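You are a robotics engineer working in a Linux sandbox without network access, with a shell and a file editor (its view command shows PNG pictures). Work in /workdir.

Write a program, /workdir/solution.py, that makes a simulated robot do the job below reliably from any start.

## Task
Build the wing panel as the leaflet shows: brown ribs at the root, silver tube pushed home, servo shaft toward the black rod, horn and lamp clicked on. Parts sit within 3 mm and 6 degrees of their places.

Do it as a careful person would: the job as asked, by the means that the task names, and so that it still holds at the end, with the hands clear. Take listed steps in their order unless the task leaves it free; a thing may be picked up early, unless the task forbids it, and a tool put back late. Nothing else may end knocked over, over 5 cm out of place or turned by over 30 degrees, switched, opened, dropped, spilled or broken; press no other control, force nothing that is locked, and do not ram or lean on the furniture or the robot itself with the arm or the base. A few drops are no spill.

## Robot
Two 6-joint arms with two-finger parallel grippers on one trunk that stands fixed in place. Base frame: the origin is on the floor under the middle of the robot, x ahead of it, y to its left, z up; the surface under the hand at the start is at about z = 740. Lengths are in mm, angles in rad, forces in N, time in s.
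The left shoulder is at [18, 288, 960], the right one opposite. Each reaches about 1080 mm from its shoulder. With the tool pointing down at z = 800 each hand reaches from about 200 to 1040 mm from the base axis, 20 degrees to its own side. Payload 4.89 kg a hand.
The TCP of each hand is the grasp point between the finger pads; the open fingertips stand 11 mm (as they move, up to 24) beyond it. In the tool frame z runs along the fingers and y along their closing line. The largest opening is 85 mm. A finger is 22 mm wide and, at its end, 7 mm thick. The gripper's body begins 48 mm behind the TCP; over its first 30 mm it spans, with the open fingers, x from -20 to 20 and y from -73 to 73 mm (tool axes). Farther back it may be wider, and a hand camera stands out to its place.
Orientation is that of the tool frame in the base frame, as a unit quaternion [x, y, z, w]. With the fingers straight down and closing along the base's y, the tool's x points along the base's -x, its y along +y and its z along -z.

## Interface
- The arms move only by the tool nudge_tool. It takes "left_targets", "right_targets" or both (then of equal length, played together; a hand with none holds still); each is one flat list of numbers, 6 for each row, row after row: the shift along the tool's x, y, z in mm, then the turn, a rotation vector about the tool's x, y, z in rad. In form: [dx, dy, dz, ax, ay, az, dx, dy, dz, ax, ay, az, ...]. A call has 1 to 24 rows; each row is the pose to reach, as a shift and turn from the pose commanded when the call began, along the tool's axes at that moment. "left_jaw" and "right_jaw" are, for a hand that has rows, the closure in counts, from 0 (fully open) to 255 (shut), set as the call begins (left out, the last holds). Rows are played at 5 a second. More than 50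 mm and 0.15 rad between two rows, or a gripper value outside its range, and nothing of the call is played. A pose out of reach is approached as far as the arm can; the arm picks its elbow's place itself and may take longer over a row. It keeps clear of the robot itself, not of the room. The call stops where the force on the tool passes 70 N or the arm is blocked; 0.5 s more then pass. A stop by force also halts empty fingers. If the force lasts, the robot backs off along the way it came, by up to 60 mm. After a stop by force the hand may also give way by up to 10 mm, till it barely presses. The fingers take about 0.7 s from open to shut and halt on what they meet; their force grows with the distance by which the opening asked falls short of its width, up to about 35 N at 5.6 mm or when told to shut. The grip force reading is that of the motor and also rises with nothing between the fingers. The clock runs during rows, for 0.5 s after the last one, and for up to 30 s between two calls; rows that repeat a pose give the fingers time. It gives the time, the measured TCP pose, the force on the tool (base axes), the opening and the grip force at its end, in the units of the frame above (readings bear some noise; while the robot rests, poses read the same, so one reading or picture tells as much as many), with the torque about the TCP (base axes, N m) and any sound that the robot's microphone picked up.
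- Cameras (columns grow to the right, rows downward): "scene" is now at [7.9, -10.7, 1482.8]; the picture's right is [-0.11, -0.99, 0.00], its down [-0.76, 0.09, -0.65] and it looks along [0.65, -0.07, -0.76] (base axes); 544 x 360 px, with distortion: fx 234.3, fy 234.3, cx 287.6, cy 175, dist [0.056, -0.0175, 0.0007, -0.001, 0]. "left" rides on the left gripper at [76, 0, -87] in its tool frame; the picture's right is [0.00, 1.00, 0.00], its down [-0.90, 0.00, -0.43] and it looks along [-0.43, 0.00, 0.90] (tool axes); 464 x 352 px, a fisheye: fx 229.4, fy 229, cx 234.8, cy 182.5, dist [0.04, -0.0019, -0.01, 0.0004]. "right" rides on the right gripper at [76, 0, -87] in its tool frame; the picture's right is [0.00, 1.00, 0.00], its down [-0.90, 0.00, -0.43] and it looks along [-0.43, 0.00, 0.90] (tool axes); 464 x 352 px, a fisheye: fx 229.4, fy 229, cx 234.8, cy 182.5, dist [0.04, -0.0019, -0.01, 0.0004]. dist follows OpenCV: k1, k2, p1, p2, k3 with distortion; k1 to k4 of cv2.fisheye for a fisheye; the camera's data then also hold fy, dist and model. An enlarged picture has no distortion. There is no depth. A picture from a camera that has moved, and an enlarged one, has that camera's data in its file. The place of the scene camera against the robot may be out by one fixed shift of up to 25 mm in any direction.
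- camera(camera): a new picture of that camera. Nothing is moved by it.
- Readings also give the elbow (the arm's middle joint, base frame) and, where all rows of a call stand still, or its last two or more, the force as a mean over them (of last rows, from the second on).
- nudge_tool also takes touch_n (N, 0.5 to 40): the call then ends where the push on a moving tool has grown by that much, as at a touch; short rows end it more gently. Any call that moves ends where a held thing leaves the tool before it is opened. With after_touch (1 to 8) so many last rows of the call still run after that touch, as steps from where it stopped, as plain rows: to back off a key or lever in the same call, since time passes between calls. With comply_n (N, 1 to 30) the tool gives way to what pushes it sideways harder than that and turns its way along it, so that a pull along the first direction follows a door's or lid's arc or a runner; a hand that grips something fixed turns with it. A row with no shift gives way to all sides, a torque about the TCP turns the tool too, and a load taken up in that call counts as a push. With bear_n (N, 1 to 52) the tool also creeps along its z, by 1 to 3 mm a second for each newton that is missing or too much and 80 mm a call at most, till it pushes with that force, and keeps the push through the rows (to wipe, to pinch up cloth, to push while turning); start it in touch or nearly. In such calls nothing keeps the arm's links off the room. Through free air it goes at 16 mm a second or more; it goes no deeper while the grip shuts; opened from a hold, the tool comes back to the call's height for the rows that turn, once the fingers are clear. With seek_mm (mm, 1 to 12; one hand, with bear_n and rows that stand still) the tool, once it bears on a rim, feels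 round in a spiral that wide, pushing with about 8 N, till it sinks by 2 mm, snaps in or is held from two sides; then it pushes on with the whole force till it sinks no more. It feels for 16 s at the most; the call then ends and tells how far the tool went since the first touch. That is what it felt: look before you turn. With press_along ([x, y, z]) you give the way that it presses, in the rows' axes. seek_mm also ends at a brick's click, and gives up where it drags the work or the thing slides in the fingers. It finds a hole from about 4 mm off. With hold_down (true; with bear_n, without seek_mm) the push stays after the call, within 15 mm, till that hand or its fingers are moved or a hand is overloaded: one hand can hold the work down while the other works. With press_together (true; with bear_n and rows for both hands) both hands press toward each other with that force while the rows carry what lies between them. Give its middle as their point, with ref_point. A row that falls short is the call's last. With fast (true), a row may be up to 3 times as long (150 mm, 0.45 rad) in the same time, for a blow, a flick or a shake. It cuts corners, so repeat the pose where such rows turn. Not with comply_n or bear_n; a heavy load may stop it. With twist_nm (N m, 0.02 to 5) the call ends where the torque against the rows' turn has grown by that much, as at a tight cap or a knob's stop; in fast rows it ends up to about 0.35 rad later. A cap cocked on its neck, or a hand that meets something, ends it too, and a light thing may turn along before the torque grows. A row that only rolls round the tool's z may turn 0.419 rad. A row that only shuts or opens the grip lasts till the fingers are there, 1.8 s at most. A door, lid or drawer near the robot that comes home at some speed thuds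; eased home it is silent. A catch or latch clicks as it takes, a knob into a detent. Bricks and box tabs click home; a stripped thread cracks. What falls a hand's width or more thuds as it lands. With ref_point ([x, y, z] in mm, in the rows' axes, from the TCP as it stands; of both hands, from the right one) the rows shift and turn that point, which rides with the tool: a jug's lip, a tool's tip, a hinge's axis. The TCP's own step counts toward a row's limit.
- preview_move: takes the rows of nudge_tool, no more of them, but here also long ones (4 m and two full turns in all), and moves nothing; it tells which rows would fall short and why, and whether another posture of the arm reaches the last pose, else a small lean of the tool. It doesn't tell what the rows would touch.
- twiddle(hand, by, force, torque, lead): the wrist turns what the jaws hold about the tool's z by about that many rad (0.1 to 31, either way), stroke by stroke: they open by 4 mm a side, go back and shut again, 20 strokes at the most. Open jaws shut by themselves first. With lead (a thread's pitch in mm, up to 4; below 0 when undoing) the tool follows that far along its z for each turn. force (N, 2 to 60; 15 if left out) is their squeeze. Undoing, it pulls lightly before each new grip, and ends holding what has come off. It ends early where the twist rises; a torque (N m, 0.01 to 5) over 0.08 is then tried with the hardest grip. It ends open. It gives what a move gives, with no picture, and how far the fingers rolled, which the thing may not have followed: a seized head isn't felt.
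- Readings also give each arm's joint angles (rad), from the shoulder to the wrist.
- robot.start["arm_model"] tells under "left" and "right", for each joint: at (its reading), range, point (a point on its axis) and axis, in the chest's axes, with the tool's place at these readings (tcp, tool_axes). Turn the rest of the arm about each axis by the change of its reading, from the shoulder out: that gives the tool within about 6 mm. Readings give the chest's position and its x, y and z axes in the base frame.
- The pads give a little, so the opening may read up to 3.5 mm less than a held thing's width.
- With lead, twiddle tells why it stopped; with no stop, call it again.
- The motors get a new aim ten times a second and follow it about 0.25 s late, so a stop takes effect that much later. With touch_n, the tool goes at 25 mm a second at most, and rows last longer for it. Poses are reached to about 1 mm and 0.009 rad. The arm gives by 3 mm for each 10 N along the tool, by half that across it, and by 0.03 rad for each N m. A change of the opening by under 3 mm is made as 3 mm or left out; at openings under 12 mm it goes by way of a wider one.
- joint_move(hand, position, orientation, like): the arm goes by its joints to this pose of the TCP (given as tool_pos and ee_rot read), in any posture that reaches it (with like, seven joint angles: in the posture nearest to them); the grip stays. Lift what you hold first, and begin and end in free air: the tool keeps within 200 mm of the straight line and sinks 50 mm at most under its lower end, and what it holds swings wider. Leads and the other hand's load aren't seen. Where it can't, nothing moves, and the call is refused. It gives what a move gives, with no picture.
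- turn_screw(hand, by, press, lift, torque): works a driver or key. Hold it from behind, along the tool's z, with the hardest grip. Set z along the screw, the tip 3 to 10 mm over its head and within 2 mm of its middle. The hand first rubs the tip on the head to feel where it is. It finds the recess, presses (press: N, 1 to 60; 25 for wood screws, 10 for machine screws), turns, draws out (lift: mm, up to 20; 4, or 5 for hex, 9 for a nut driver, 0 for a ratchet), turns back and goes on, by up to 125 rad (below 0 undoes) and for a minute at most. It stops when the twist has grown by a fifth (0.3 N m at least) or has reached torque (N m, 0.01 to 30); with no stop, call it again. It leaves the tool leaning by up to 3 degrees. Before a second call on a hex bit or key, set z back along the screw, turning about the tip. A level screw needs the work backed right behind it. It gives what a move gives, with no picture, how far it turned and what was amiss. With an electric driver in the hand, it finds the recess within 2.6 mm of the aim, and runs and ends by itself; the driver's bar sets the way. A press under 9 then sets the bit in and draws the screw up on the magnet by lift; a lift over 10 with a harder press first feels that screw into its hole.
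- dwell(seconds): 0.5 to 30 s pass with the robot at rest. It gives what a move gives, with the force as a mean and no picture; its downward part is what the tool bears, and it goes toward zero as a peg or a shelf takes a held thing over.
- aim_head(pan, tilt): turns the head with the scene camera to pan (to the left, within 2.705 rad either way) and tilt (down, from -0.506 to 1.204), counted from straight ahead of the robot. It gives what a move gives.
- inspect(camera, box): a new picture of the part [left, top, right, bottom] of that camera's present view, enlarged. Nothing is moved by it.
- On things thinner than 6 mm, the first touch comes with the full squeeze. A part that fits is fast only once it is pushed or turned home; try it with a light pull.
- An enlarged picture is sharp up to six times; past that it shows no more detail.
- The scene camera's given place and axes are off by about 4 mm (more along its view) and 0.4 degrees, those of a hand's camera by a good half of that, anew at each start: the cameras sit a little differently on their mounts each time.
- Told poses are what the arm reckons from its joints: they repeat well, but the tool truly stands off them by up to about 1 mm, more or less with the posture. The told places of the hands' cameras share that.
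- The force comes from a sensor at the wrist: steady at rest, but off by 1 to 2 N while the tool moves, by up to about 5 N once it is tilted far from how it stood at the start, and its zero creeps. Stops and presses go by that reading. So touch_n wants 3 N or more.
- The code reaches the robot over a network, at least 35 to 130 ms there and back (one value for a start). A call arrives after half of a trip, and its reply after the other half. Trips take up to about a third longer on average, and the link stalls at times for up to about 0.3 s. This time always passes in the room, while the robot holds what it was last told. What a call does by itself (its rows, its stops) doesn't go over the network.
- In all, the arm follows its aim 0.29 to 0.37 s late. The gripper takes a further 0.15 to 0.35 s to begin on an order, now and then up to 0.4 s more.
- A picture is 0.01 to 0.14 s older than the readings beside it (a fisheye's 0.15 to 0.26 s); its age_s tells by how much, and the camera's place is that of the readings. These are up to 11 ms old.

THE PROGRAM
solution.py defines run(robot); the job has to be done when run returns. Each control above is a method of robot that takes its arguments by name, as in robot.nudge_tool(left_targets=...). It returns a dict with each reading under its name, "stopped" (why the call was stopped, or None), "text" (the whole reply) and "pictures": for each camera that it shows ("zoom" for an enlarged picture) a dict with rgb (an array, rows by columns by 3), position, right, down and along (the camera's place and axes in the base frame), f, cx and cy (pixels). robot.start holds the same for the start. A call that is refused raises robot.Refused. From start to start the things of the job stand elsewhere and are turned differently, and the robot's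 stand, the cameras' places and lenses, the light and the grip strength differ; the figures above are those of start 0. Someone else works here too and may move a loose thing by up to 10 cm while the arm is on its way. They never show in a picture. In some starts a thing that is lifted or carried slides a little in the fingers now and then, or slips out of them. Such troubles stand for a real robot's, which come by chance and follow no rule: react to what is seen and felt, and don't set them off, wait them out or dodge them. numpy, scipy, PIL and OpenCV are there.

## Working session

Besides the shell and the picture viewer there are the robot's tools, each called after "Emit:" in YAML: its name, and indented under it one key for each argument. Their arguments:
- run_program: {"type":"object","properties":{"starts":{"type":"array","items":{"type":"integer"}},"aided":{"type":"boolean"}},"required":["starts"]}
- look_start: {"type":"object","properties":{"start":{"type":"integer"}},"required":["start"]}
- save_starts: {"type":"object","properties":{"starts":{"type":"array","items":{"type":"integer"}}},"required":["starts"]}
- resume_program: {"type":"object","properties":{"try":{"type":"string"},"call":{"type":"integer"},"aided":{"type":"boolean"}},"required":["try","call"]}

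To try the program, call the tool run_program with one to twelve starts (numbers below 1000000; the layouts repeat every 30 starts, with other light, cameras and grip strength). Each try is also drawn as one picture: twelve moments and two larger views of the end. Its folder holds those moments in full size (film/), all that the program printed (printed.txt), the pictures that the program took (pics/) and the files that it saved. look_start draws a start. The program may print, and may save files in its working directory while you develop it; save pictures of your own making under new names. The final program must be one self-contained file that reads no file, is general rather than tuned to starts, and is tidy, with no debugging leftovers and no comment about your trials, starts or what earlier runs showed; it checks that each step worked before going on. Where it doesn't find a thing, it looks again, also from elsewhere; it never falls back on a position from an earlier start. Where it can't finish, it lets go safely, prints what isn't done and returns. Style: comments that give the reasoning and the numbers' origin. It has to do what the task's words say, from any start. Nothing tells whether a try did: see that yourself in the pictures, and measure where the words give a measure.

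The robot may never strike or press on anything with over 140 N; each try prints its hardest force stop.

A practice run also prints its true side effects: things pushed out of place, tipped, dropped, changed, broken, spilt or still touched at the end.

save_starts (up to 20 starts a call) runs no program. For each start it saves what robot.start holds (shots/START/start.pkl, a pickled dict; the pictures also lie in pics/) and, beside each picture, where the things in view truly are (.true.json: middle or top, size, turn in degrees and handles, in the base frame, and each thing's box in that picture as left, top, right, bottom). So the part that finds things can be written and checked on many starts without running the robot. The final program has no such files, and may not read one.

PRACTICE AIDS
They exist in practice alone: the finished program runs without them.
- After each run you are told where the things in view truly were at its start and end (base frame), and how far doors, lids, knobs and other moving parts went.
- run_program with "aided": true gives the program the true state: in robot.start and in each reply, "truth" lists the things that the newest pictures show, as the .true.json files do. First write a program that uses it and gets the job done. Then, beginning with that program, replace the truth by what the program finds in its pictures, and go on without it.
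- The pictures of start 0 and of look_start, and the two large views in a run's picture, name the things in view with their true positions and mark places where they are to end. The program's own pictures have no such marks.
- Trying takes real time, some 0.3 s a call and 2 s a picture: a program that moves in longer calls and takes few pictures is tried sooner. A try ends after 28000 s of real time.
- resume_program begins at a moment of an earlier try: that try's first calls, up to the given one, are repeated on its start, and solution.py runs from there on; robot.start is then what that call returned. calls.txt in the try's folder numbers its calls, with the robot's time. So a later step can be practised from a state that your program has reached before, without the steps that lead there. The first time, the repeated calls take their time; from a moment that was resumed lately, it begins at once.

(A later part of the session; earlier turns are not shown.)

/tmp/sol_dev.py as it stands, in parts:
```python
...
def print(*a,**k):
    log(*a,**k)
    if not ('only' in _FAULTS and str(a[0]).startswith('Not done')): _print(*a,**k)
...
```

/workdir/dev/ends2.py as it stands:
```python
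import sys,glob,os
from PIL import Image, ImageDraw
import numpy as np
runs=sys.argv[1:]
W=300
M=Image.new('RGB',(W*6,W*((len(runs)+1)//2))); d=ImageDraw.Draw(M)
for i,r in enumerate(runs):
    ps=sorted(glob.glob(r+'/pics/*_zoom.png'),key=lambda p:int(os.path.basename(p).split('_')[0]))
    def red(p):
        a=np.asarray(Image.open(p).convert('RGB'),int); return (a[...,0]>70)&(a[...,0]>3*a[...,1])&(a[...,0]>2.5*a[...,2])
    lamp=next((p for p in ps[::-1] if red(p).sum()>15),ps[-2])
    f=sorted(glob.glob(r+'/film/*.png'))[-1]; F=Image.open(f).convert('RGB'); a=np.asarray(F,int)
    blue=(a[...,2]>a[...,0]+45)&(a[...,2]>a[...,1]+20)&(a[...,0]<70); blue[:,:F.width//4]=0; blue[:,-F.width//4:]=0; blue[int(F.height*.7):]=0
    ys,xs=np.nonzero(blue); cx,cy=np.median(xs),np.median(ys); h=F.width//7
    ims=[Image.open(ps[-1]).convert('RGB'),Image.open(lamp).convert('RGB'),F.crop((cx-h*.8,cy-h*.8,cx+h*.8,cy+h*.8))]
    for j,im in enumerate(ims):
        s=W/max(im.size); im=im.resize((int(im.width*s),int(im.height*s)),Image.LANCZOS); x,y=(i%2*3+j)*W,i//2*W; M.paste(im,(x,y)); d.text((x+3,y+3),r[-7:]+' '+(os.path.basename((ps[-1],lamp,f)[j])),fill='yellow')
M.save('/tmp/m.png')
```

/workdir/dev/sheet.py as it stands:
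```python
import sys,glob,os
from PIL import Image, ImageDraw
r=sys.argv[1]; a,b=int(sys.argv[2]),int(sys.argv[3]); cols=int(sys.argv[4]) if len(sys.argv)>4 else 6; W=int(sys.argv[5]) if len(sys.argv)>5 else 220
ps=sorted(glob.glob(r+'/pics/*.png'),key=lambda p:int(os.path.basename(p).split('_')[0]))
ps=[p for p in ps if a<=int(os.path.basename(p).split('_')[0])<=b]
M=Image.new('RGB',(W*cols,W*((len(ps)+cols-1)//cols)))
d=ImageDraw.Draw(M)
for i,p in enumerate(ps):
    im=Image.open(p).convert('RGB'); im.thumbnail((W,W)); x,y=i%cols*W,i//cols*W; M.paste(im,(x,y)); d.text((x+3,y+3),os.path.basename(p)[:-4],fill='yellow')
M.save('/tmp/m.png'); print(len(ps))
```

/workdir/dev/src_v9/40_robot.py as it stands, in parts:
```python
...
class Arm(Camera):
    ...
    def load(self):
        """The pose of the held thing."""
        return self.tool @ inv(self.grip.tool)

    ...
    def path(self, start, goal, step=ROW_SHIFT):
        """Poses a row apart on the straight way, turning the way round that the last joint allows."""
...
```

```bash
cd /workdir && awk '$2>690' runs/065_start78/calls.txt | awk '{printf "%s:%s:%s ", $1,$2,substr($4,1,5)} END{print ""}' | fold -w 200; ls runs/065_start78/pics | grep png | tail -60 | tr '\n' ' '; python dev/sheet.py runs/065_start78 560 680 8 220
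```

```text
497:693.8:nudge 498:697.3:nudge 499:698.9:nudge 500:699.9:nudge 501:701.2:nudge 502:701.3:inspe 503:701.4:inspe 504:701.7:inspe 505:703.4:nudge 506:706.5:nudge 507:706.6:inspe 508:708.0:joint 509:712.
1:nudge 510:713.3:nudge 511:713.4:inspe 512:713.7:inspe 513:715.4:nudge 514:719.3:nudge 515:719.4:inspe 516:720.8:joint 517:725.0:nudge 518:726.1:nudge 519:726.2:inspe 520:726.4:inspe 521:728.1:nudge 
522:732.2:nudge 523:732.3:inspe 524:733.7:joint 525:737.6:nudge 526:738.8:nudge 527:738.9:inspe 528:739.1:inspe 529:740.8:nudge 530:744.7:nudge 531:744.8:inspe 532:746.2:joint 533:750.3:nudge 534:751.
5:nudge 535:751.6:inspe 536:751.9:inspe 537:753.7:nudge 538:757.7:nudge 539:757.8:inspe 540:759.2:joint 541:763.2:nudge 542:764.3:nudge 543:764.4:inspe 544:765.7:joint 545:766.8:nudge 546:768.0:nudge 
547:769.9:nudge 548:771.5:nudge 549:772.4:nudge 550:774.0:nudge 551:774.9:nudge 552:776.0:nudge 553:777.4:nudge 554:781.1:nudge 555:781.2:inspe 556:781.4:inspe 557:781.5:inspe 558:781.7:inspe 559:781.
8:inspe 560:782.0:inspe 561:782.1:inspe 562:782.2:inspe 563:784.6:joint 564:788.3:nudge 565:789.5:nudge 566:789.5:inspe 567:790.6:joint 568:792.3:nudge 569:793.4:nudge 570:793.5:inspe 571:800.8:joint 
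572:803.4:nudge 573:804.5:nudge 574:804.6:inspe 575:805.8:joint 576:807.0:nudge 577:808.1:nudge 578:810.1:nudge 579:811.6:nudge 580:812.6:nudge 581:813.7:nudge 582:814.9:nudge 583:815.9:joint 584:818.
6:nudge 585:819.7:nudge 586:819.8:inspe 587:820.0:inspe 588:821.4:nudge 589:824.8:nudge 590:826.5:nudge 591:827.5:nudge 592:828.8:nudge 593:828.9:inspe 594:829.0:inspe 595:830.5:joint 596:835.0:nudge 
597:836.2:nudge 598:836.3:inspe 599:838.0:joint 600:839.1:nudge 601:840.2:nudge 602:842.2:nudge 603:843.8:nudge 604:844.7:nudge 605:845.9:nudge 606:847.1:nudge 607:848.1:joint 608:852.6:nudge 609:853.
8:nudge 610:853.9:inspe 611:854.0:inspe 612:855.5:nudge 613:859.8:nudge 614:861.3:nudge 615:862.3:nudge 616:863.6:nudge 617:863.7:inspe 618:863.9:inspe 619:865.9:nudge 620:870.2:nudge 621:871.2:joint 
622:874.3:nudge 623:875.5:nudge 624:875.6:inspe 625:877.2:joint 626:879.0:nudge 627:880.1:nudge 628:882.6:nudge 629:884.2:nudge 630:885.1:nudge 631:886.2:nudge 632:887.4:nudge 633:888.4:joint 634:890.
1:nudge 635:891.3:nudge 636:891.4:inspe 637:891.5:inspe 638:892.9:nudge 639:895.3:nudge 640:897.1:nudge 641:898.7:nudge 642:899.6:nudge 643:901.0:nudge 644:902.2:nudge 645:905.5:nudge 646:906.5:joint 
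647:909.4:nudge 648:910.6:nudge 649:910.7:inspe 650:912.1:joint 651:913.2:nudge 652:914.3:nudge 653:916.3:nudge 654:917.9:nudge 655:918.9:nudge 656:920.1:nudge 657:921.3:nudge 658:922.2:joint 659:925.
4:nudge 660:926.5:nudge 661:926.6:inspe 662:926.7:inspe 663:928.1:nudge 664:930.1:nudge 665:932.0:nudge 666:933.6:nudge 667:934.5:nudge 668:935.9:nudge 669:936.8:joint 670:938.0:nudge 671:939.1:nudge 
672:939.2:inspe 673:939.3:inspe 674:940.8:nudge 675:945.2:nudge 
479_zoom.png 493_zoom.png 494_zoom.png 496_zoom.png 497_zoom.png 503_zoom.png 504_zoom.png 507_zoom.png 511_zoom.png 525_zoom.png 526_zoom.png 527_zoom.png 529_zoom.png 530_zoom.png 531_zoom.png 549_zoom.png 550_zoom.png 551_zoom.png 554_zoom.png 558_zoom.png 559_zoom.png 562_zoom.png 566_zoom.png 567_zoom.png 570_zoom.png 575_zoom.png 576_zoom.png 579_zoom.png 583_zoom.png 584_zoom.png 587_zoom.png 591_zoom.png 604_zoom.png 605_zoom.png 606_zoom.png 607_zoom.png 608_zoom.png 609_zoom.png 610_zoom.png 611_zoom.png 615_zoom.png 619_zoom.png 623_zoom.png 636_zoom.png 637_zoom.png 643_zoom.png 644_zoom.png 648_zoom.png 660_zoom.png 661_zoom.png 668_zoom.png 669_zoom.png 675_zoom.png 687_zoom.png 688_zoom.png 701_zoom.png 713_zoom.png 714_zoom.png 724_zoom.png 725_zoom.png 32
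```

View /tmp/m.png

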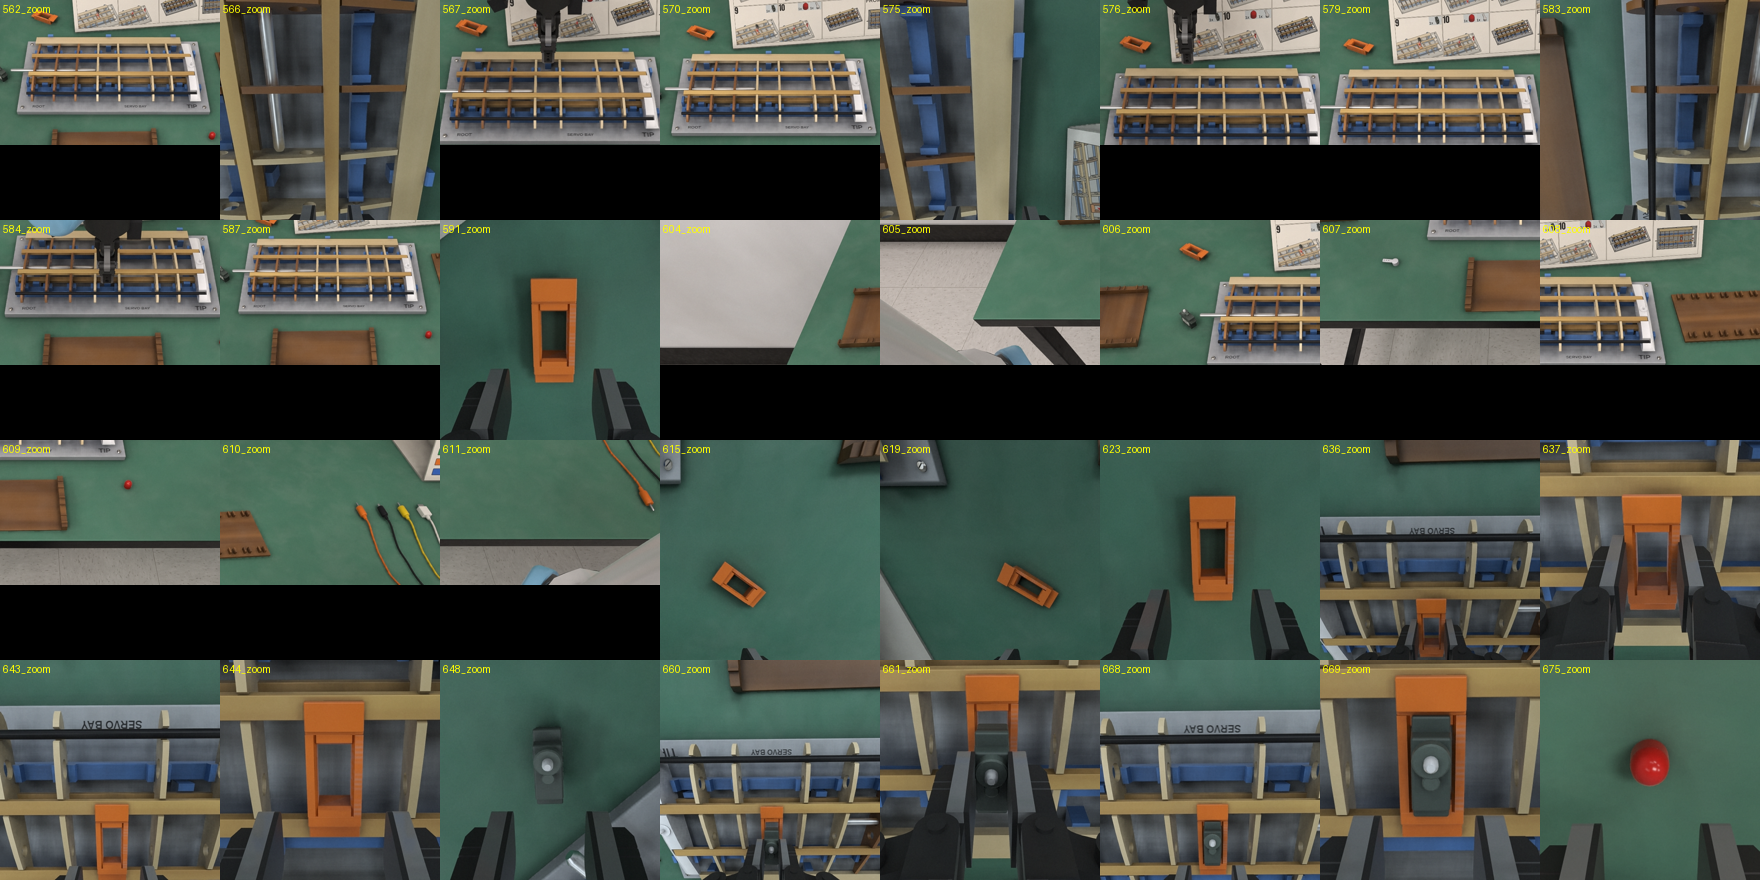

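```bash
cd /workdir && python - <<'E'
import json,glob,os
import numpy as np, cv2
from PIL import Image
def spot(path, kind):
    j=json.load(open(path[:-4]+'.json'))
    im=np.array(Image.open(path).convert('RGB')).astype(int)
    r,g,b=im[...,0],im[...,1],im[...,2]
    m=(r>g+45)&(g>b+10)&(r>110) if kind=='mount' else (r>g+70)&(r>b+70)&(abs(g-b)<25)
    n,lab,st,c=cv2.connectedComponentsWithStats(m.astype('uint8'))
    if n<2: return None
    k=1+st[1:,4].argmax()
    if st[k,4]<800: return None
    u,v=c[k]
    d=np.array(j['along'])+(u-j['cx'])/j['f']*np.array(j['right'])+(v-j['cy'])/j['f']*np.array(j['down'])
    p=np.array(j['position'])
    if p[2]>1100: return None
    return np.round(p+d*(750-p[2])/d[2]), st[k,4]
for run,kind,lo in (('065_start78','mount',588),('065_start81','mount',570),('064_start73','lamp',640)):
    print(run)
    for p in sorted(glob.glob(f'runs/{run}/pics/*zoom.png'),key=lambda p:int(os.path.basename(p).split('_')[0])):
        n=int(os.path.basename(p).split('_')[0])
        if lo<=n<=lo+75:
            s=spot(p,kind)
            if s is not None: print('  ',n,s)
E
```

```text
065_start78
   591 (array([852., 162., 750.]), np.int32(13877))
   615 (array([857., 265., 750.]), np.int32(3360))
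   619 (array([861., 270., 750.]), np.int32(1859))
   623 (array([857., 262., 750.]), np.int32(13525))
   636 (array([654., -52., 750.]), np.int32(2536))
   637 (array([656., -52., 750.]), np.int32(11112))
   643 (array([661., -51., 750.]), np.int32(7699))
   644 (array([661., -51., 750.]), np.int32(24367))
   660 (array([643., -51., 750.]), np.int32(1825))
   661 (array([645., -51., 750.]), np.int32(10429))
065_start81
   577 (array([837., 309., 750.]), np.int32(14682))
   601 (array([880., 250., 750.]), np.int32(4346))
   607 (array([880., 250., 750.]), np.int32(3799))
   612 (array([889., 255., 750.]), np.int32(14906))
   624 (array([652., -52., 750.]), np.int32(3085))
   625 (array([672., -52., 750.]), np.int32(17790))
   631 (array([660., -51., 750.]), np.int32(8484))
   632 (array([660., -51., 750.]), np.int32(25586))
064_start73
   655 (array([ 436., -207.,  750.]), np.int32(885))
   659 (array([ 436., -203.,  750.]), np.int32(1015))
   675 (array([ 436., -205.,  750.]), np.int32(800))
   679 (array([ 436., -201.,  750.]), np.int32(1234))
   684 (array([ 438., -204.,  750.]), np.int32(5005))
   689 (array([ 436., -205.,  750.]), np.int32(2816))
   694 (array([ 435., -207.,  750.]), np.int32(829))
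   698 (array([ 435., -203.,  750.]), np.int32(948))
   703 (array([ 434., -205.,  750.]), np.int32(3392))
```

```bash
cd /workdir && python dev/lint.py; sed -n 1,120p solution.py
```

```text
once: ['run', '__len__']
undefined: set()
dev: ['log(', 'log(', 'log(']
"""Builds the wing panel on its jig, in the order of the leaflet.

Every thing is a small model made of convex solids, whose edges are fitted to the cameras' pictures.
Places are given in the jig's frame: the origin is on the table, under the crossing of the root rib and
the main spar; x runs to the trailing edge, y from tip to root, z up. Lengths are in mm, angles in rad.
"""
import heapq
import math
from collections import namedtuple
from contextlib import suppress
from dataclasses import dataclass, replace
from functools import cached_property, lru_cache
from itertools import chain, combinations, islice, product

import cv2
import numpy as np
from numpy.linalg import inv, norm
from scipy import ndimage
from scipy.optimize import least_squares
from scipy.spatial import ConvexHull
from scipy.spatial.transform import Rotation

# ---------------------------------------------------------------------------------------------- geometry

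UP = np.array([0.0, 0.0, 1.0])


def twist(v):
    """The pose (or poses) given by a shift and a rotation vector, six numbers each."""
    v = np.asarray(v, float)
    pose = np.zeros(v.shape[:-1] + (4, 4))
    pose[..., :3, :3] = Rotation.from_rotvec(v[..., 3:]).as_matrix()
    pose[..., :3, 3] = v[..., :3]
    pose[..., 3, 3] = 1
    return pose


def untwist(pose):
    return np.r_[pose[:3, 3], Rotation.from_matrix(pose[:3, :3]).as_rotvec()]


def frame(x=0.0, y=0.0, z=0.0, yaw=0.0):
    return twist([x, y, z, 0, 0, yaw])


def turn(x=0.0, y=0.0, z=0.0):
    return twist([0, 0, 0, x, y, z])


def shifted(pose, way):
    return frame(*way) @ pose


def raised(pose, height):
    return frame(z=height) @ pose


def pivoted(pose, pivot, rotation):
    """The pose after a turn, given as a rotation vector, about a fixed point."""
    return twist([*pivot, *rotation]) @ frame(*-pivot) @ pose


def arc(start, end):
    """The rotation vector that takes one direction to another by the shortest way."""
    axis = np.cross(start, end) + (1e-9, 0, 0)
    return unit(axis) * math.atan2(norm(axis), start @ end)


def yaw_of(pose):
    """The direction of the pose's x, seen from above."""
    return math.atan2(pose[1, 0], pose[0, 0])


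def slant(pose):
    """How far the pose's z is from upright."""
    return math.acos(np.clip(pose[2, 2], -1, 1))


def carry(pose, points):
    return np.asarray(points, float) @ np.swapaxes(pose[..., :3, :3], -1, -2) + (
        pose[:3, 3] if pose.ndim == 2 else pose[:, None, :3, 3])


def unit(v):
    return v / (norm(v, axis=-1, keepdims=True) + 1e-15)


def wrap(angle):
    return (angle + math.pi) % math.tau - math.pi


def box(xs, ys, zs):
    return np.array([(x, y, z) for x in xs for y in ys for z in zs], float)


def prism_x(outline, xs):
    return np.array([(x, y, z) for x in xs for y, z in outline], float)


def prism_y(outline, ys):
    return np.array([(x, y, z) for y in ys for x, z in outline], float)


def lathe(rings, x=0.0, y=0.0, sides=24):
    """A solid of revolution about an upright axis; rings are (radius, height)."""
    a = np.arange(sides) * math.tau / sides
    return np.vstack([np.c_[x + r * np.cos(a), y + r * np.sin(a), np.full(sides, z)] for r, z in rings])


def dowel(rings, height):
    """A solid of revolution that lies along x at that height."""
    return lathe(rings)[:, (2, 0, 1)] + height * UP


class Shape:
    """A union of convex solids, each given by its corners, with sample points along its outer edges.

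    A white spot is a point that shows white whatever the colour of the rest. The look is the shape whose edges
    a picture shows, where that is not the shape itself."""
```

Emit:
run_program:
  starts: [84,115,86,87,88,89]

```text
start 84: the program ran to its end; ended at 914 s after 635 calls; force stops 0; side effects: none; picture: runs/066_start84/film.png
truly, at the start (base frame, mm): spruce spar middle [487.0, 99.0, 757.0], turned -91.0 degrees; spruce spar middle [521.0, 98.0, 757.0], turned -91.0 degrees; spruce spar middle [555.0, 97.0, 757.0], turned -91.0 degrees; plywood rib middle [759.0, -321.0, 759.0], turned -96.0 degrees; plywood rib middle [768.0, -231.0, 759.0], turned -96.0 degrees; plywood rib middle [753.0, -380.0, 759.0], turned -96.0 degrees; balsa rib middle [772.0, -201.0, 759.0], turned -96.0 degrees; balsa rib middle [762.0, -291.0, 759.0], turned -96.0 degrees; balsa rib middle [756.0, -351.0, 759.0], turned -96.0 degrees; balsa rib middle [765.0, -261.0, 759.0], turned -96.0 degrees; white wing tip middle [568.0, -249.0, 757.0], turned -138.0 degrees; carbon rod middle [673.0, 472.0, 757.0], turned 3.0 degrees; aluminium joiner tube middle [674.0, 436.0, 758.0], turned 3.0 degrees; trailing edge strip middle [671.0, 515.0, 756.0], turned 3.0 degrees; servo mount middle [841.0, 91.0, 747.0], turned 174.0 degrees; aileron servo middle [575.0, 357.0, 757.0], turned -123.0 degrees
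truly, at the end (base frame, mm): spruce spar middle [728.0, 101.0, 787.0], turned -90.0 degrees; spruce spar middle [668.0, 101.0, 795.0], turned -90.0 degrees; spruce spar middle [668.0, 102.0, 773.0], turned -90.0 degrees; plywood rib middle [693.0, 220.0, 784.0], turned -90.0 degrees; plywood rib middle [693.0, 265.0, 784.0], turned -90.0 degrees; plywood rib middle [693.0, 175.0, 784.0], turned -90.0 degrees; balsa rib middle [693.0, 130.0, 784.0], turned -90.0 degrees; balsa rib middle [694.0, 15.0, 784.0], turned -90.0 degrees; balsa rib middle [694.0, -25.0, 784.0], turned -90.0 degrees; balsa rib middle [693.0, 85.0, 784.0], turned -90.0 degrees; white wing tip middle [694.0, -72.0, 787.0], turned -90.0 degrees; carbon rod middle [623.0, 101.0, 788.0], turned -90.0 degrees; aluminium joiner tube middle [690.0, 226.0, 783.0], turned -90.0 degrees; trailing edge strip middle [792.0, 108.0, 772.0], turned -90.0 degrees; servo mount middle [699.0, 49.0, 793.0], turned -90.0 degrees; aileron servo middle [698.0, 48.0, 797.0], turned 0.0 degrees
The wing panel is built.

start 115: the program ran to its end; ended at 925 s after 654 calls; force stops 0; side effects: none; picture: runs/066_start115/film.png
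truly, at the start (base frame, mm): spruce spar middle [589.0, 139.0, 757.0], turned -88.0 degrees; spruce spar middle [623.0, 140.0, 757.0], turned -88.0 degrees; spruce spar middle [657.0, 142.0, 757.0], turned -88.0 degrees; plywood rib middle [848.0, -231.0, 759.0], turned -59.0 degrees; plywood rib middle [802.0, -154.0, 759.0], turned -59.0 degrees; plywood rib middle [879.0, -282.0, 759.0], turned -59.0 degrees; balsa rib middle [786.0, -128.0, 759.0], turned -59.0 degrees; balsa rib middle [833.0, -205.0, 759.0], turned -59.0 degrees; balsa rib middle [864.0, -256.0, 759.0], turned -59.0 degrees; balsa rib middle [817.0, -179.0, 759.0], turned -59.0 degrees; white wing tip middle [659.0, -297.0, 757.0], turned 4.0 degrees; carbon rod middle [827.0, 548.0, 757.0], turned -13.0 degrees; aluminium joiner tube middle [819.0, 513.0, 758.0], turned -13.0 degrees; trailing edge strip middle [837.0, 590.0, 756.0], turned -13.0 degrees; servo mount middle [812.0, 393.0, 747.0], turned -91.0 degrees; aileron servo middle [654.0, 364.0, 757.0], turned -160.0 degrees
truly, at the end (base frame, mm): spruce spar middle [829.0, 151.0, 787.0], turned -90.0 degrees; spruce spar middle [768.0, 151.0, 795.0], turned -90.0 degrees; spruce spar middle [768.0, 152.0, 773.0], turned -90.0 degrees; plywood rib middle [793.0, 270.0, 784.0], turned -90.0 degrees; plywood rib middle [793.0, 315.0, 784.0], turned -90.0 degrees; plywood rib middle [793.0, 225.0, 784.0], turned -90.0 degrees; balsa rib middle [793.0, 180.0, 784.0], turned -90.0 degrees; balsa rib middle [793.0, 65.0, 784.0], turned -90.0 degrees; balsa rib middle [794.0, 25.0, 784.0], turned -90.0 degrees; balsa rib middle [793.0, 135.0, 784.0], turned -90.0 degrees; white wing tip middle [794.0, -22.0, 787.0], turned -90.0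 degrees; carbon rod middle [723.0, 151.0, 788.0], turned -90.0 degrees; aluminium joiner tube middle [790.0, 276.0, 783.0], turned -90.0 degrees; trailing edge strip middle [891.0, 158.0, 772.0], turned -90.0 degrees; servo mount middle [799.0, 100.0, 793.0], turned -90.0 degrees; aileron servo middle [799.0, 99.0, 797.0], turned 0.0 degrees
The wing panel is built.

start 86: the program ran to its end; ended at 915 s after 664 calls; force stops 0; side effects: none; picture: runs/066_start86/film.png
truly, at the start (base frame, mm): spruce spar middle [426.0, 200.0, 757.0], turned -91.0 degrees; spruce spar middle [460.0, 199.0, 757.0], turned -91.0 degrees; spruce spar middle [494.0, 198.0, 757.0], turned -91.0 degrees; plywood rib middle [682.0, -265.0, 759.0], turned -103.0 degrees; plywood rib middle [702.0, -177.0, 759.0], turned -103.0 degrees; plywood rib middle [668.0, -323.0, 759.0], turned -103.0 degrees; balsa rib middle [709.0, -148.0, 759.0], turned -103.0 degrees; balsa rib middle [689.0, -236.0, 759.0], turned -103.0 degrees; balsa rib middle [675.0, -294.0, 759.0], turned -103.0 degrees; balsa rib middle [695.0, -207.0, 759.0], turned -103.0 degrees; white wing tip middle [499.0, -219.0, 757.0], turned -10.0 degrees; carbon rod middle [641.0, 564.0, 757.0], turned -13.0 degrees; aluminium joiner tube middle [633.0, 529.0, 758.0], turned -13.0 degrees; trailing edge strip middle [650.0, 606.0, 756.0], turned -13.0 degrees; servo mount middle [718.0, 388.0, 747.0], turned -70.0 degrees; aileron servo middle [640.0, 406.0, 757.0], turned 171.0 degrees
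truly, at the end (base frame, mm): spruce spar middle [679.0, 151.0, 787.0], turned -90.0 degrees; spruce spar middle [619.0, 151.0, 795.0], turned -90.0 degrees; spruce spar middle [618.0, 152.0, 773.0], turned -90.0 degrees; plywood rib middle [644.0, 270.0, 784.0], turned -90.0 degrees; plywood rib middle [644.0, 315.0, 784.0], turned -90.0 degrees; plywood rib middle [644.0, 225.0, 784.0], turned -90.0 degrees; balsa rib middle [644.0, 180.0, 784.0], turned -90.0 degrees; balsa rib middle [644.0, 65.0, 784.0], turned -90.0 degrees; balsa rib middle [644.0, 25.0, 784.0], turned -90.0 degrees; balsa rib middle [644.0, 136.0, 784.0], turned -90.0 degrees; white wing tip middle [644.0, -21.0, 787.0], turned -90.0 degrees; carbon rod middle [573.0, 152.0, 788.0], turned -90.0 degrees; aluminium joiner tube middle [640.0, 276.0, 783.0], turned 90.0 degrees; trailing edge strip middle [741.0, 158.0, 772.0], turned -90.0 degrees; servo mount middle [648.0, 100.0, 793.0], turned -90.0 degrees; aileron servo middle [649.0, 100.0, 797.0], turned 0.0 degrees
The wing panel is built.

start 87: the program ran to its end; ended at 968 s after 736 calls; force stops 0; side effects: none; picture: runs/066_start87/film.png
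truly, at the start (base frame, mm): spruce spar middle [434.0, -13.0, 757.0], turned -95.0 degrees; spruce spar middle [468.0, -15.0, 757.0], turned -95.0 degrees; spruce spar middle [502.0, -18.0, 757.0], turned -95.0 degrees; plywood rib middle [563.0, -395.0, 759.0], turned -90.0 degrees; plywood rib middle [563.0, -305.0, 759.0], turned -90.0 degrees; plywood rib middle [563.0, -455.0, 759.0], turned -90.0 degrees; balsa rib middle [563.0, -275.0, 759.0], turned -90.0 degrees; balsa rib middle [563.0, -365.0, 759.0], turned -90.0 degrees; balsa rib middle [563.0, -425.0, 759.0], turned -90.0 degrees; balsa rib middle [563.0, -335.0, 759.0], turned -90.0 degrees; white wing tip middle [772.0, -542.0, 757.0], turned -124.0 degrees; carbon rod middle [567.0, 405.0, 757.0], turned -16.0 degrees; aluminium joiner tube middle [557.0, 371.0, 758.0], turned -16.0 degrees; trailing edge strip middle [579.0, 447.0, 756.0], turned -16.0 degrees; servo mount middle [682.0, 283.0, 747.0], turned -114.0 degrees; aileron servo middle [523.0, 216.0, 757.0], turned -167.0 degrees
truly, at the end (base frame, mm): spruce spar middle [678.0, 2.0, 787.0], turned -90.0 degrees; spruce spar middle [617.0, 1.0, 795.0], turned -90.0 degrees; spruce spar middle [618.0, 2.0, 773.0], turned -90.0 degrees; plywood rib middle [642.0, 120.0, 784.0], turned -90.0 degrees; plywood rib middle [642.0, 165.0, 784.0], turned -90.0 degrees; plywood rib middle [642.0, 75.0, 784.0], turned -90.0 degrees; balsa rib middle [642.0, 30.0, 784.0], turned -90.0 degrees; balsa rib middle [642.0, -85.0, 784.0], turned -90.0 degrees; balsa rib middle [642.0, -125.0, 784.0], turned -90.0 degrees; balsa rib middle [642.0, -15.0, 784.0], turned -90.0 degrees; white wing tip middle [642.0, -172.0, 787.0], turned -90.0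 degrees; carbon rod middle [572.0, 1.0, 788.0], turned -90.0 degrees; aluminium joiner tube middle [640.0, 125.0, 783.0], turned 90.0 degrees; trailing edge strip middle [741.0, 8.0, 772.0], turned -90.0 degrees; servo mount middle [648.0, -50.0, 793.0], turned -90.0 degrees; aileron servo middle [648.0, -50.0, 797.0], turned 1.0 degrees
wing tip: the wing tip slipped out of the fingers
The wing panel is built.

start 88: the program ran to its end; ended at 889 s after 655 calls; force stops 0; side effects: none; picture: runs/066_start88/film.png
truly, at the start (base frame, mm): spruce spar middle [495.0, 8.0, 757.0], turned -91.0 degrees; spruce spar middle [529.0, 8.0, 757.0], turned -91.0 degrees; spruce spar middle [563.0, 7.0, 757.0], turned -91.0 degrees; plywood rib middle [739.0, -406.0, 759.0], turned -108.0 degrees; plywood rib middle [768.0, -320.0, 759.0], turned -108.0 degrees; plywood rib middle [720.0, -463.0, 759.0], turned -108.0 degrees; balsa rib middle [777.0, -292.0, 759.0], turned -108.0 degrees; balsa rib middle [749.0, -377.0, 759.0], turned -108.0 degrees; balsa rib middle [730.0, -434.0, 759.0], turned -108.0 degrees; balsa rib middle [758.0, -349.0, 759.0], turned -108.0 degrees; white wing tip middle [533.0, -352.0, 757.0], turned 138.0 degrees; carbon rod middle [730.0, 379.0, 757.0], turned -5.0 degrees; aluminium joiner tube middle [727.0, 343.0, 758.0], turned -5.0 degrees; trailing edge strip middle [734.0, 422.0, 756.0], turned -5.0 degrees; servo mount middle [604.0, 266.0, 747.0], turned 1.0 degrees; aileron servo middle [665.0, 271.0, 757.0], turned -156.0 degrees
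truly, at the end (base frame, mm): spruce spar middle [728.0, 1.0, 787.0], turned -90.0 degrees; spruce spar middle [668.0, 2.0, 795.0], turned -90.0 degrees; spruce spar middle [668.0, 2.0, 773.0], turned -90.0 degrees; plywood rib middle [692.0, 120.0, 784.0], turned -90.0 degrees; plywood rib middle [692.0, 165.0, 784.0], turned -90.0 degrees; plywood rib middle [693.0, 75.0, 784.0], turned -90.0 degrees; balsa rib middle [693.0, 30.0, 784.0], turned -90.0 degrees; balsa rib middle [693.0, -85.0, 784.0], turned -90.0 degrees; balsa rib middle [693.0, -125.0, 784.0], turned -90.0 degrees; balsa rib middle [693.0, -15.0, 784.0], turned -90.0 degrees; white wing tip middle [693.0, -171.0, 787.0], turned -90.0 degrees; carbon rod middle [622.0, 2.0, 788.0], turned -90.0 degrees; aluminium joiner tube middle [689.0, 126.0, 783.0], turned -90.0 degrees; trailing edge strip middle [791.0, 8.0, 772.0], turned -90.0 degrees; servo mount middle [698.0, -49.0, 793.0], turned -90.0 degrees; aileron servo middle [698.0, -49.0, 797.0], turned 0.0 degrees
The wing panel is built.

start 89: the program ran to its end; ended at 964 s after 732 calls; force stops 0; side effects: none; picture: runs/066_start89/film.png
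truly, at the start (base frame, mm): spruce spar middle [395.0, -11.0, 757.0], turned -90.0 degrees; spruce spar middle [429.0, -11.0, 757.0], turned -90.0 degrees; spruce spar middle [463.0, -12.0, 757.0], turned -90.0 degrees; plywood rib middle [698.0, -362.0, 759.0], turned -63.0 degrees; plywood rib middle [657.0, -282.0, 759.0], turned -63.0 degrees; plywood rib middle [725.0, -415.0, 759.0], turned -63.0 degrees; balsa rib middle [644.0, -255.0, 759.0], turned -63.0 degrees; balsa rib middle [684.0, -335.0, 759.0], turned -63.0 degrees; balsa rib middle [712.0, -389.0, 759.0], turned -63.0 degrees; balsa rib middle [671.0, -308.0, 759.0], turned -63.0 degrees; white wing tip middle [446.0, -430.0, 757.0], turned 148.0 degrees; carbon rod middle [634.0, 462.0, 757.0], turned -3.0 degrees; aluminium joiner tube middle [632.0, 427.0, 758.0], turned -3.0 degrees; trailing edge strip middle [636.0, 506.0, 756.0], turned -3.0 degrees; servo mount middle [669.0, 337.0, 747.0], turned 132.0 degrees; aileron servo middle [464.0, 319.0, 757.0], turned 126.0 degrees
truly, at the end (base frame, mm): spruce spar middle [628.0, 51.0, 787.0], turned -90.0 degrees; spruce spar middle [568.0, 52.0, 795.0], turned -90.0 degrees; spruce spar middle [568.0, 52.0, 773.0], turned -90.0 degrees; plywood rib middle [592.0, 170.0, 784.0], turned -90.0 degrees; plywood rib middle [592.0, 215.0, 784.0], turned -90.0 degrees; plywood rib middle [592.0, 125.0, 784.0], turned -90.0 degrees; balsa rib middle [593.0, 80.0, 784.0], turned -90.0 degrees; balsa rib middle [593.0, -35.0, 784.0], turned -90.0 degrees; balsa rib middle [594.0, -75.0, 784.0], turned -90.0 degrees; balsa rib middle [593.0, 35.0, 784.0], turned -90.0 degrees; white wing tip middle [594.0, -122.0, 787.0], turned -90.0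 degrees; carbon rod middle [522.0, 51.0, 788.0], turned -90.0 degrees; aluminium joiner tube middle [589.0, 175.0, 783.0], turned 90.0 degrees; trailing edge strip middle [692.0, 58.0, 772.0], turned -90.0 degrees; servo mount middle [598.0, -1.0, 793.0], turned -90.0 degrees; aileron servo middle [598.0, 0.0, 797.0], turned 0.0 degrees
rib 7: the balsa rib slipped out of the fingers
rib 7: the right arm was stopped: stopped in row 1 (right hand): the held thing left the tool; the commanded pose is now the measured one
silver tube: the silver tube slipped out of the fingers
The wing panel is built.
```

```bash
cd /workdir && python dev/ends2.py runs/066_start* && cmp solution.py dev/final_v9.py && cmp solution.py runs/066_start89/solution.py && cmp solution.py runs/064_start72/solution.py && echo unchanged; grep -n "open(\|np.load\|imread\|imwrite\|truth\|pickle" solution.py
```

```text
unchanged
```

View /tmp/m.png

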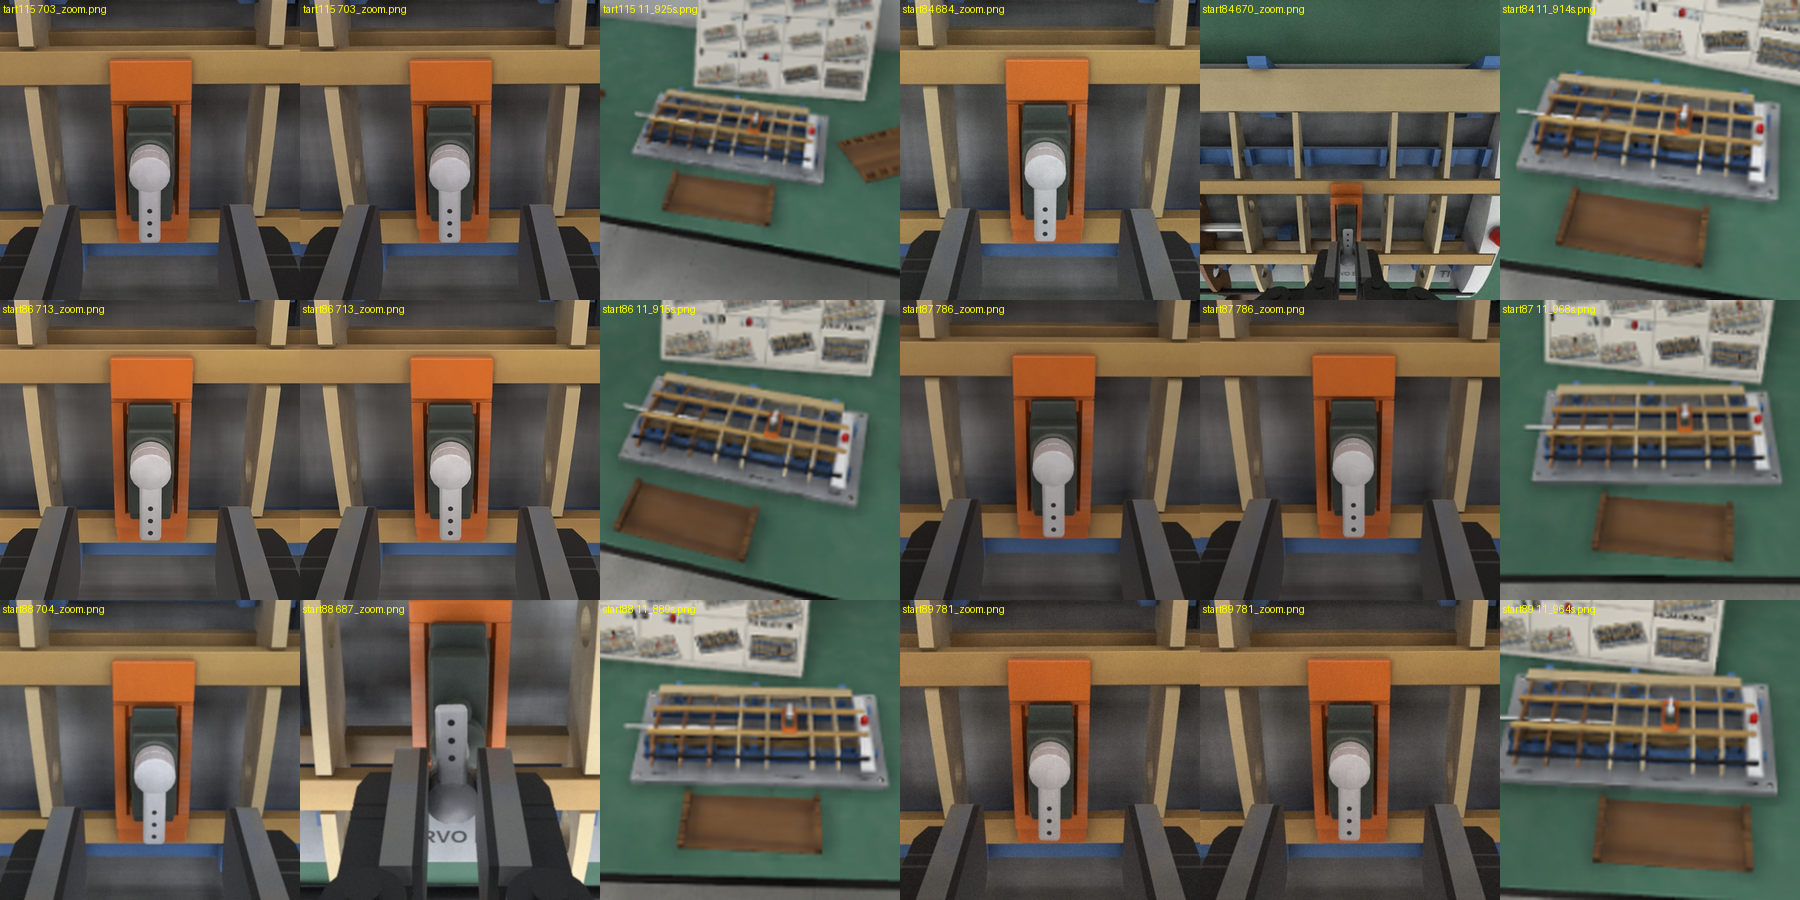

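View /workdir/runs/066_start89/film.png

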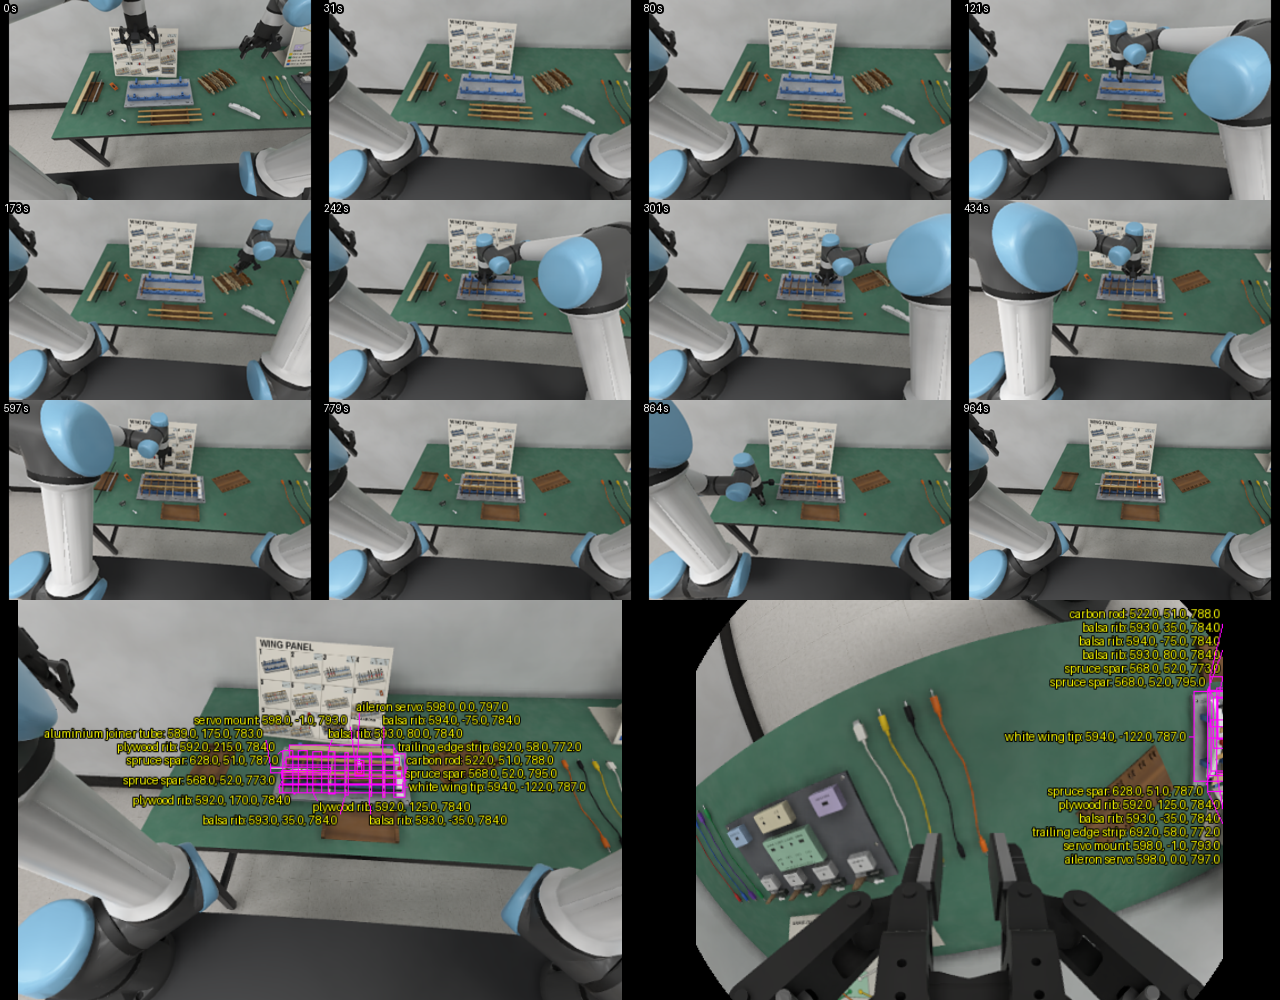

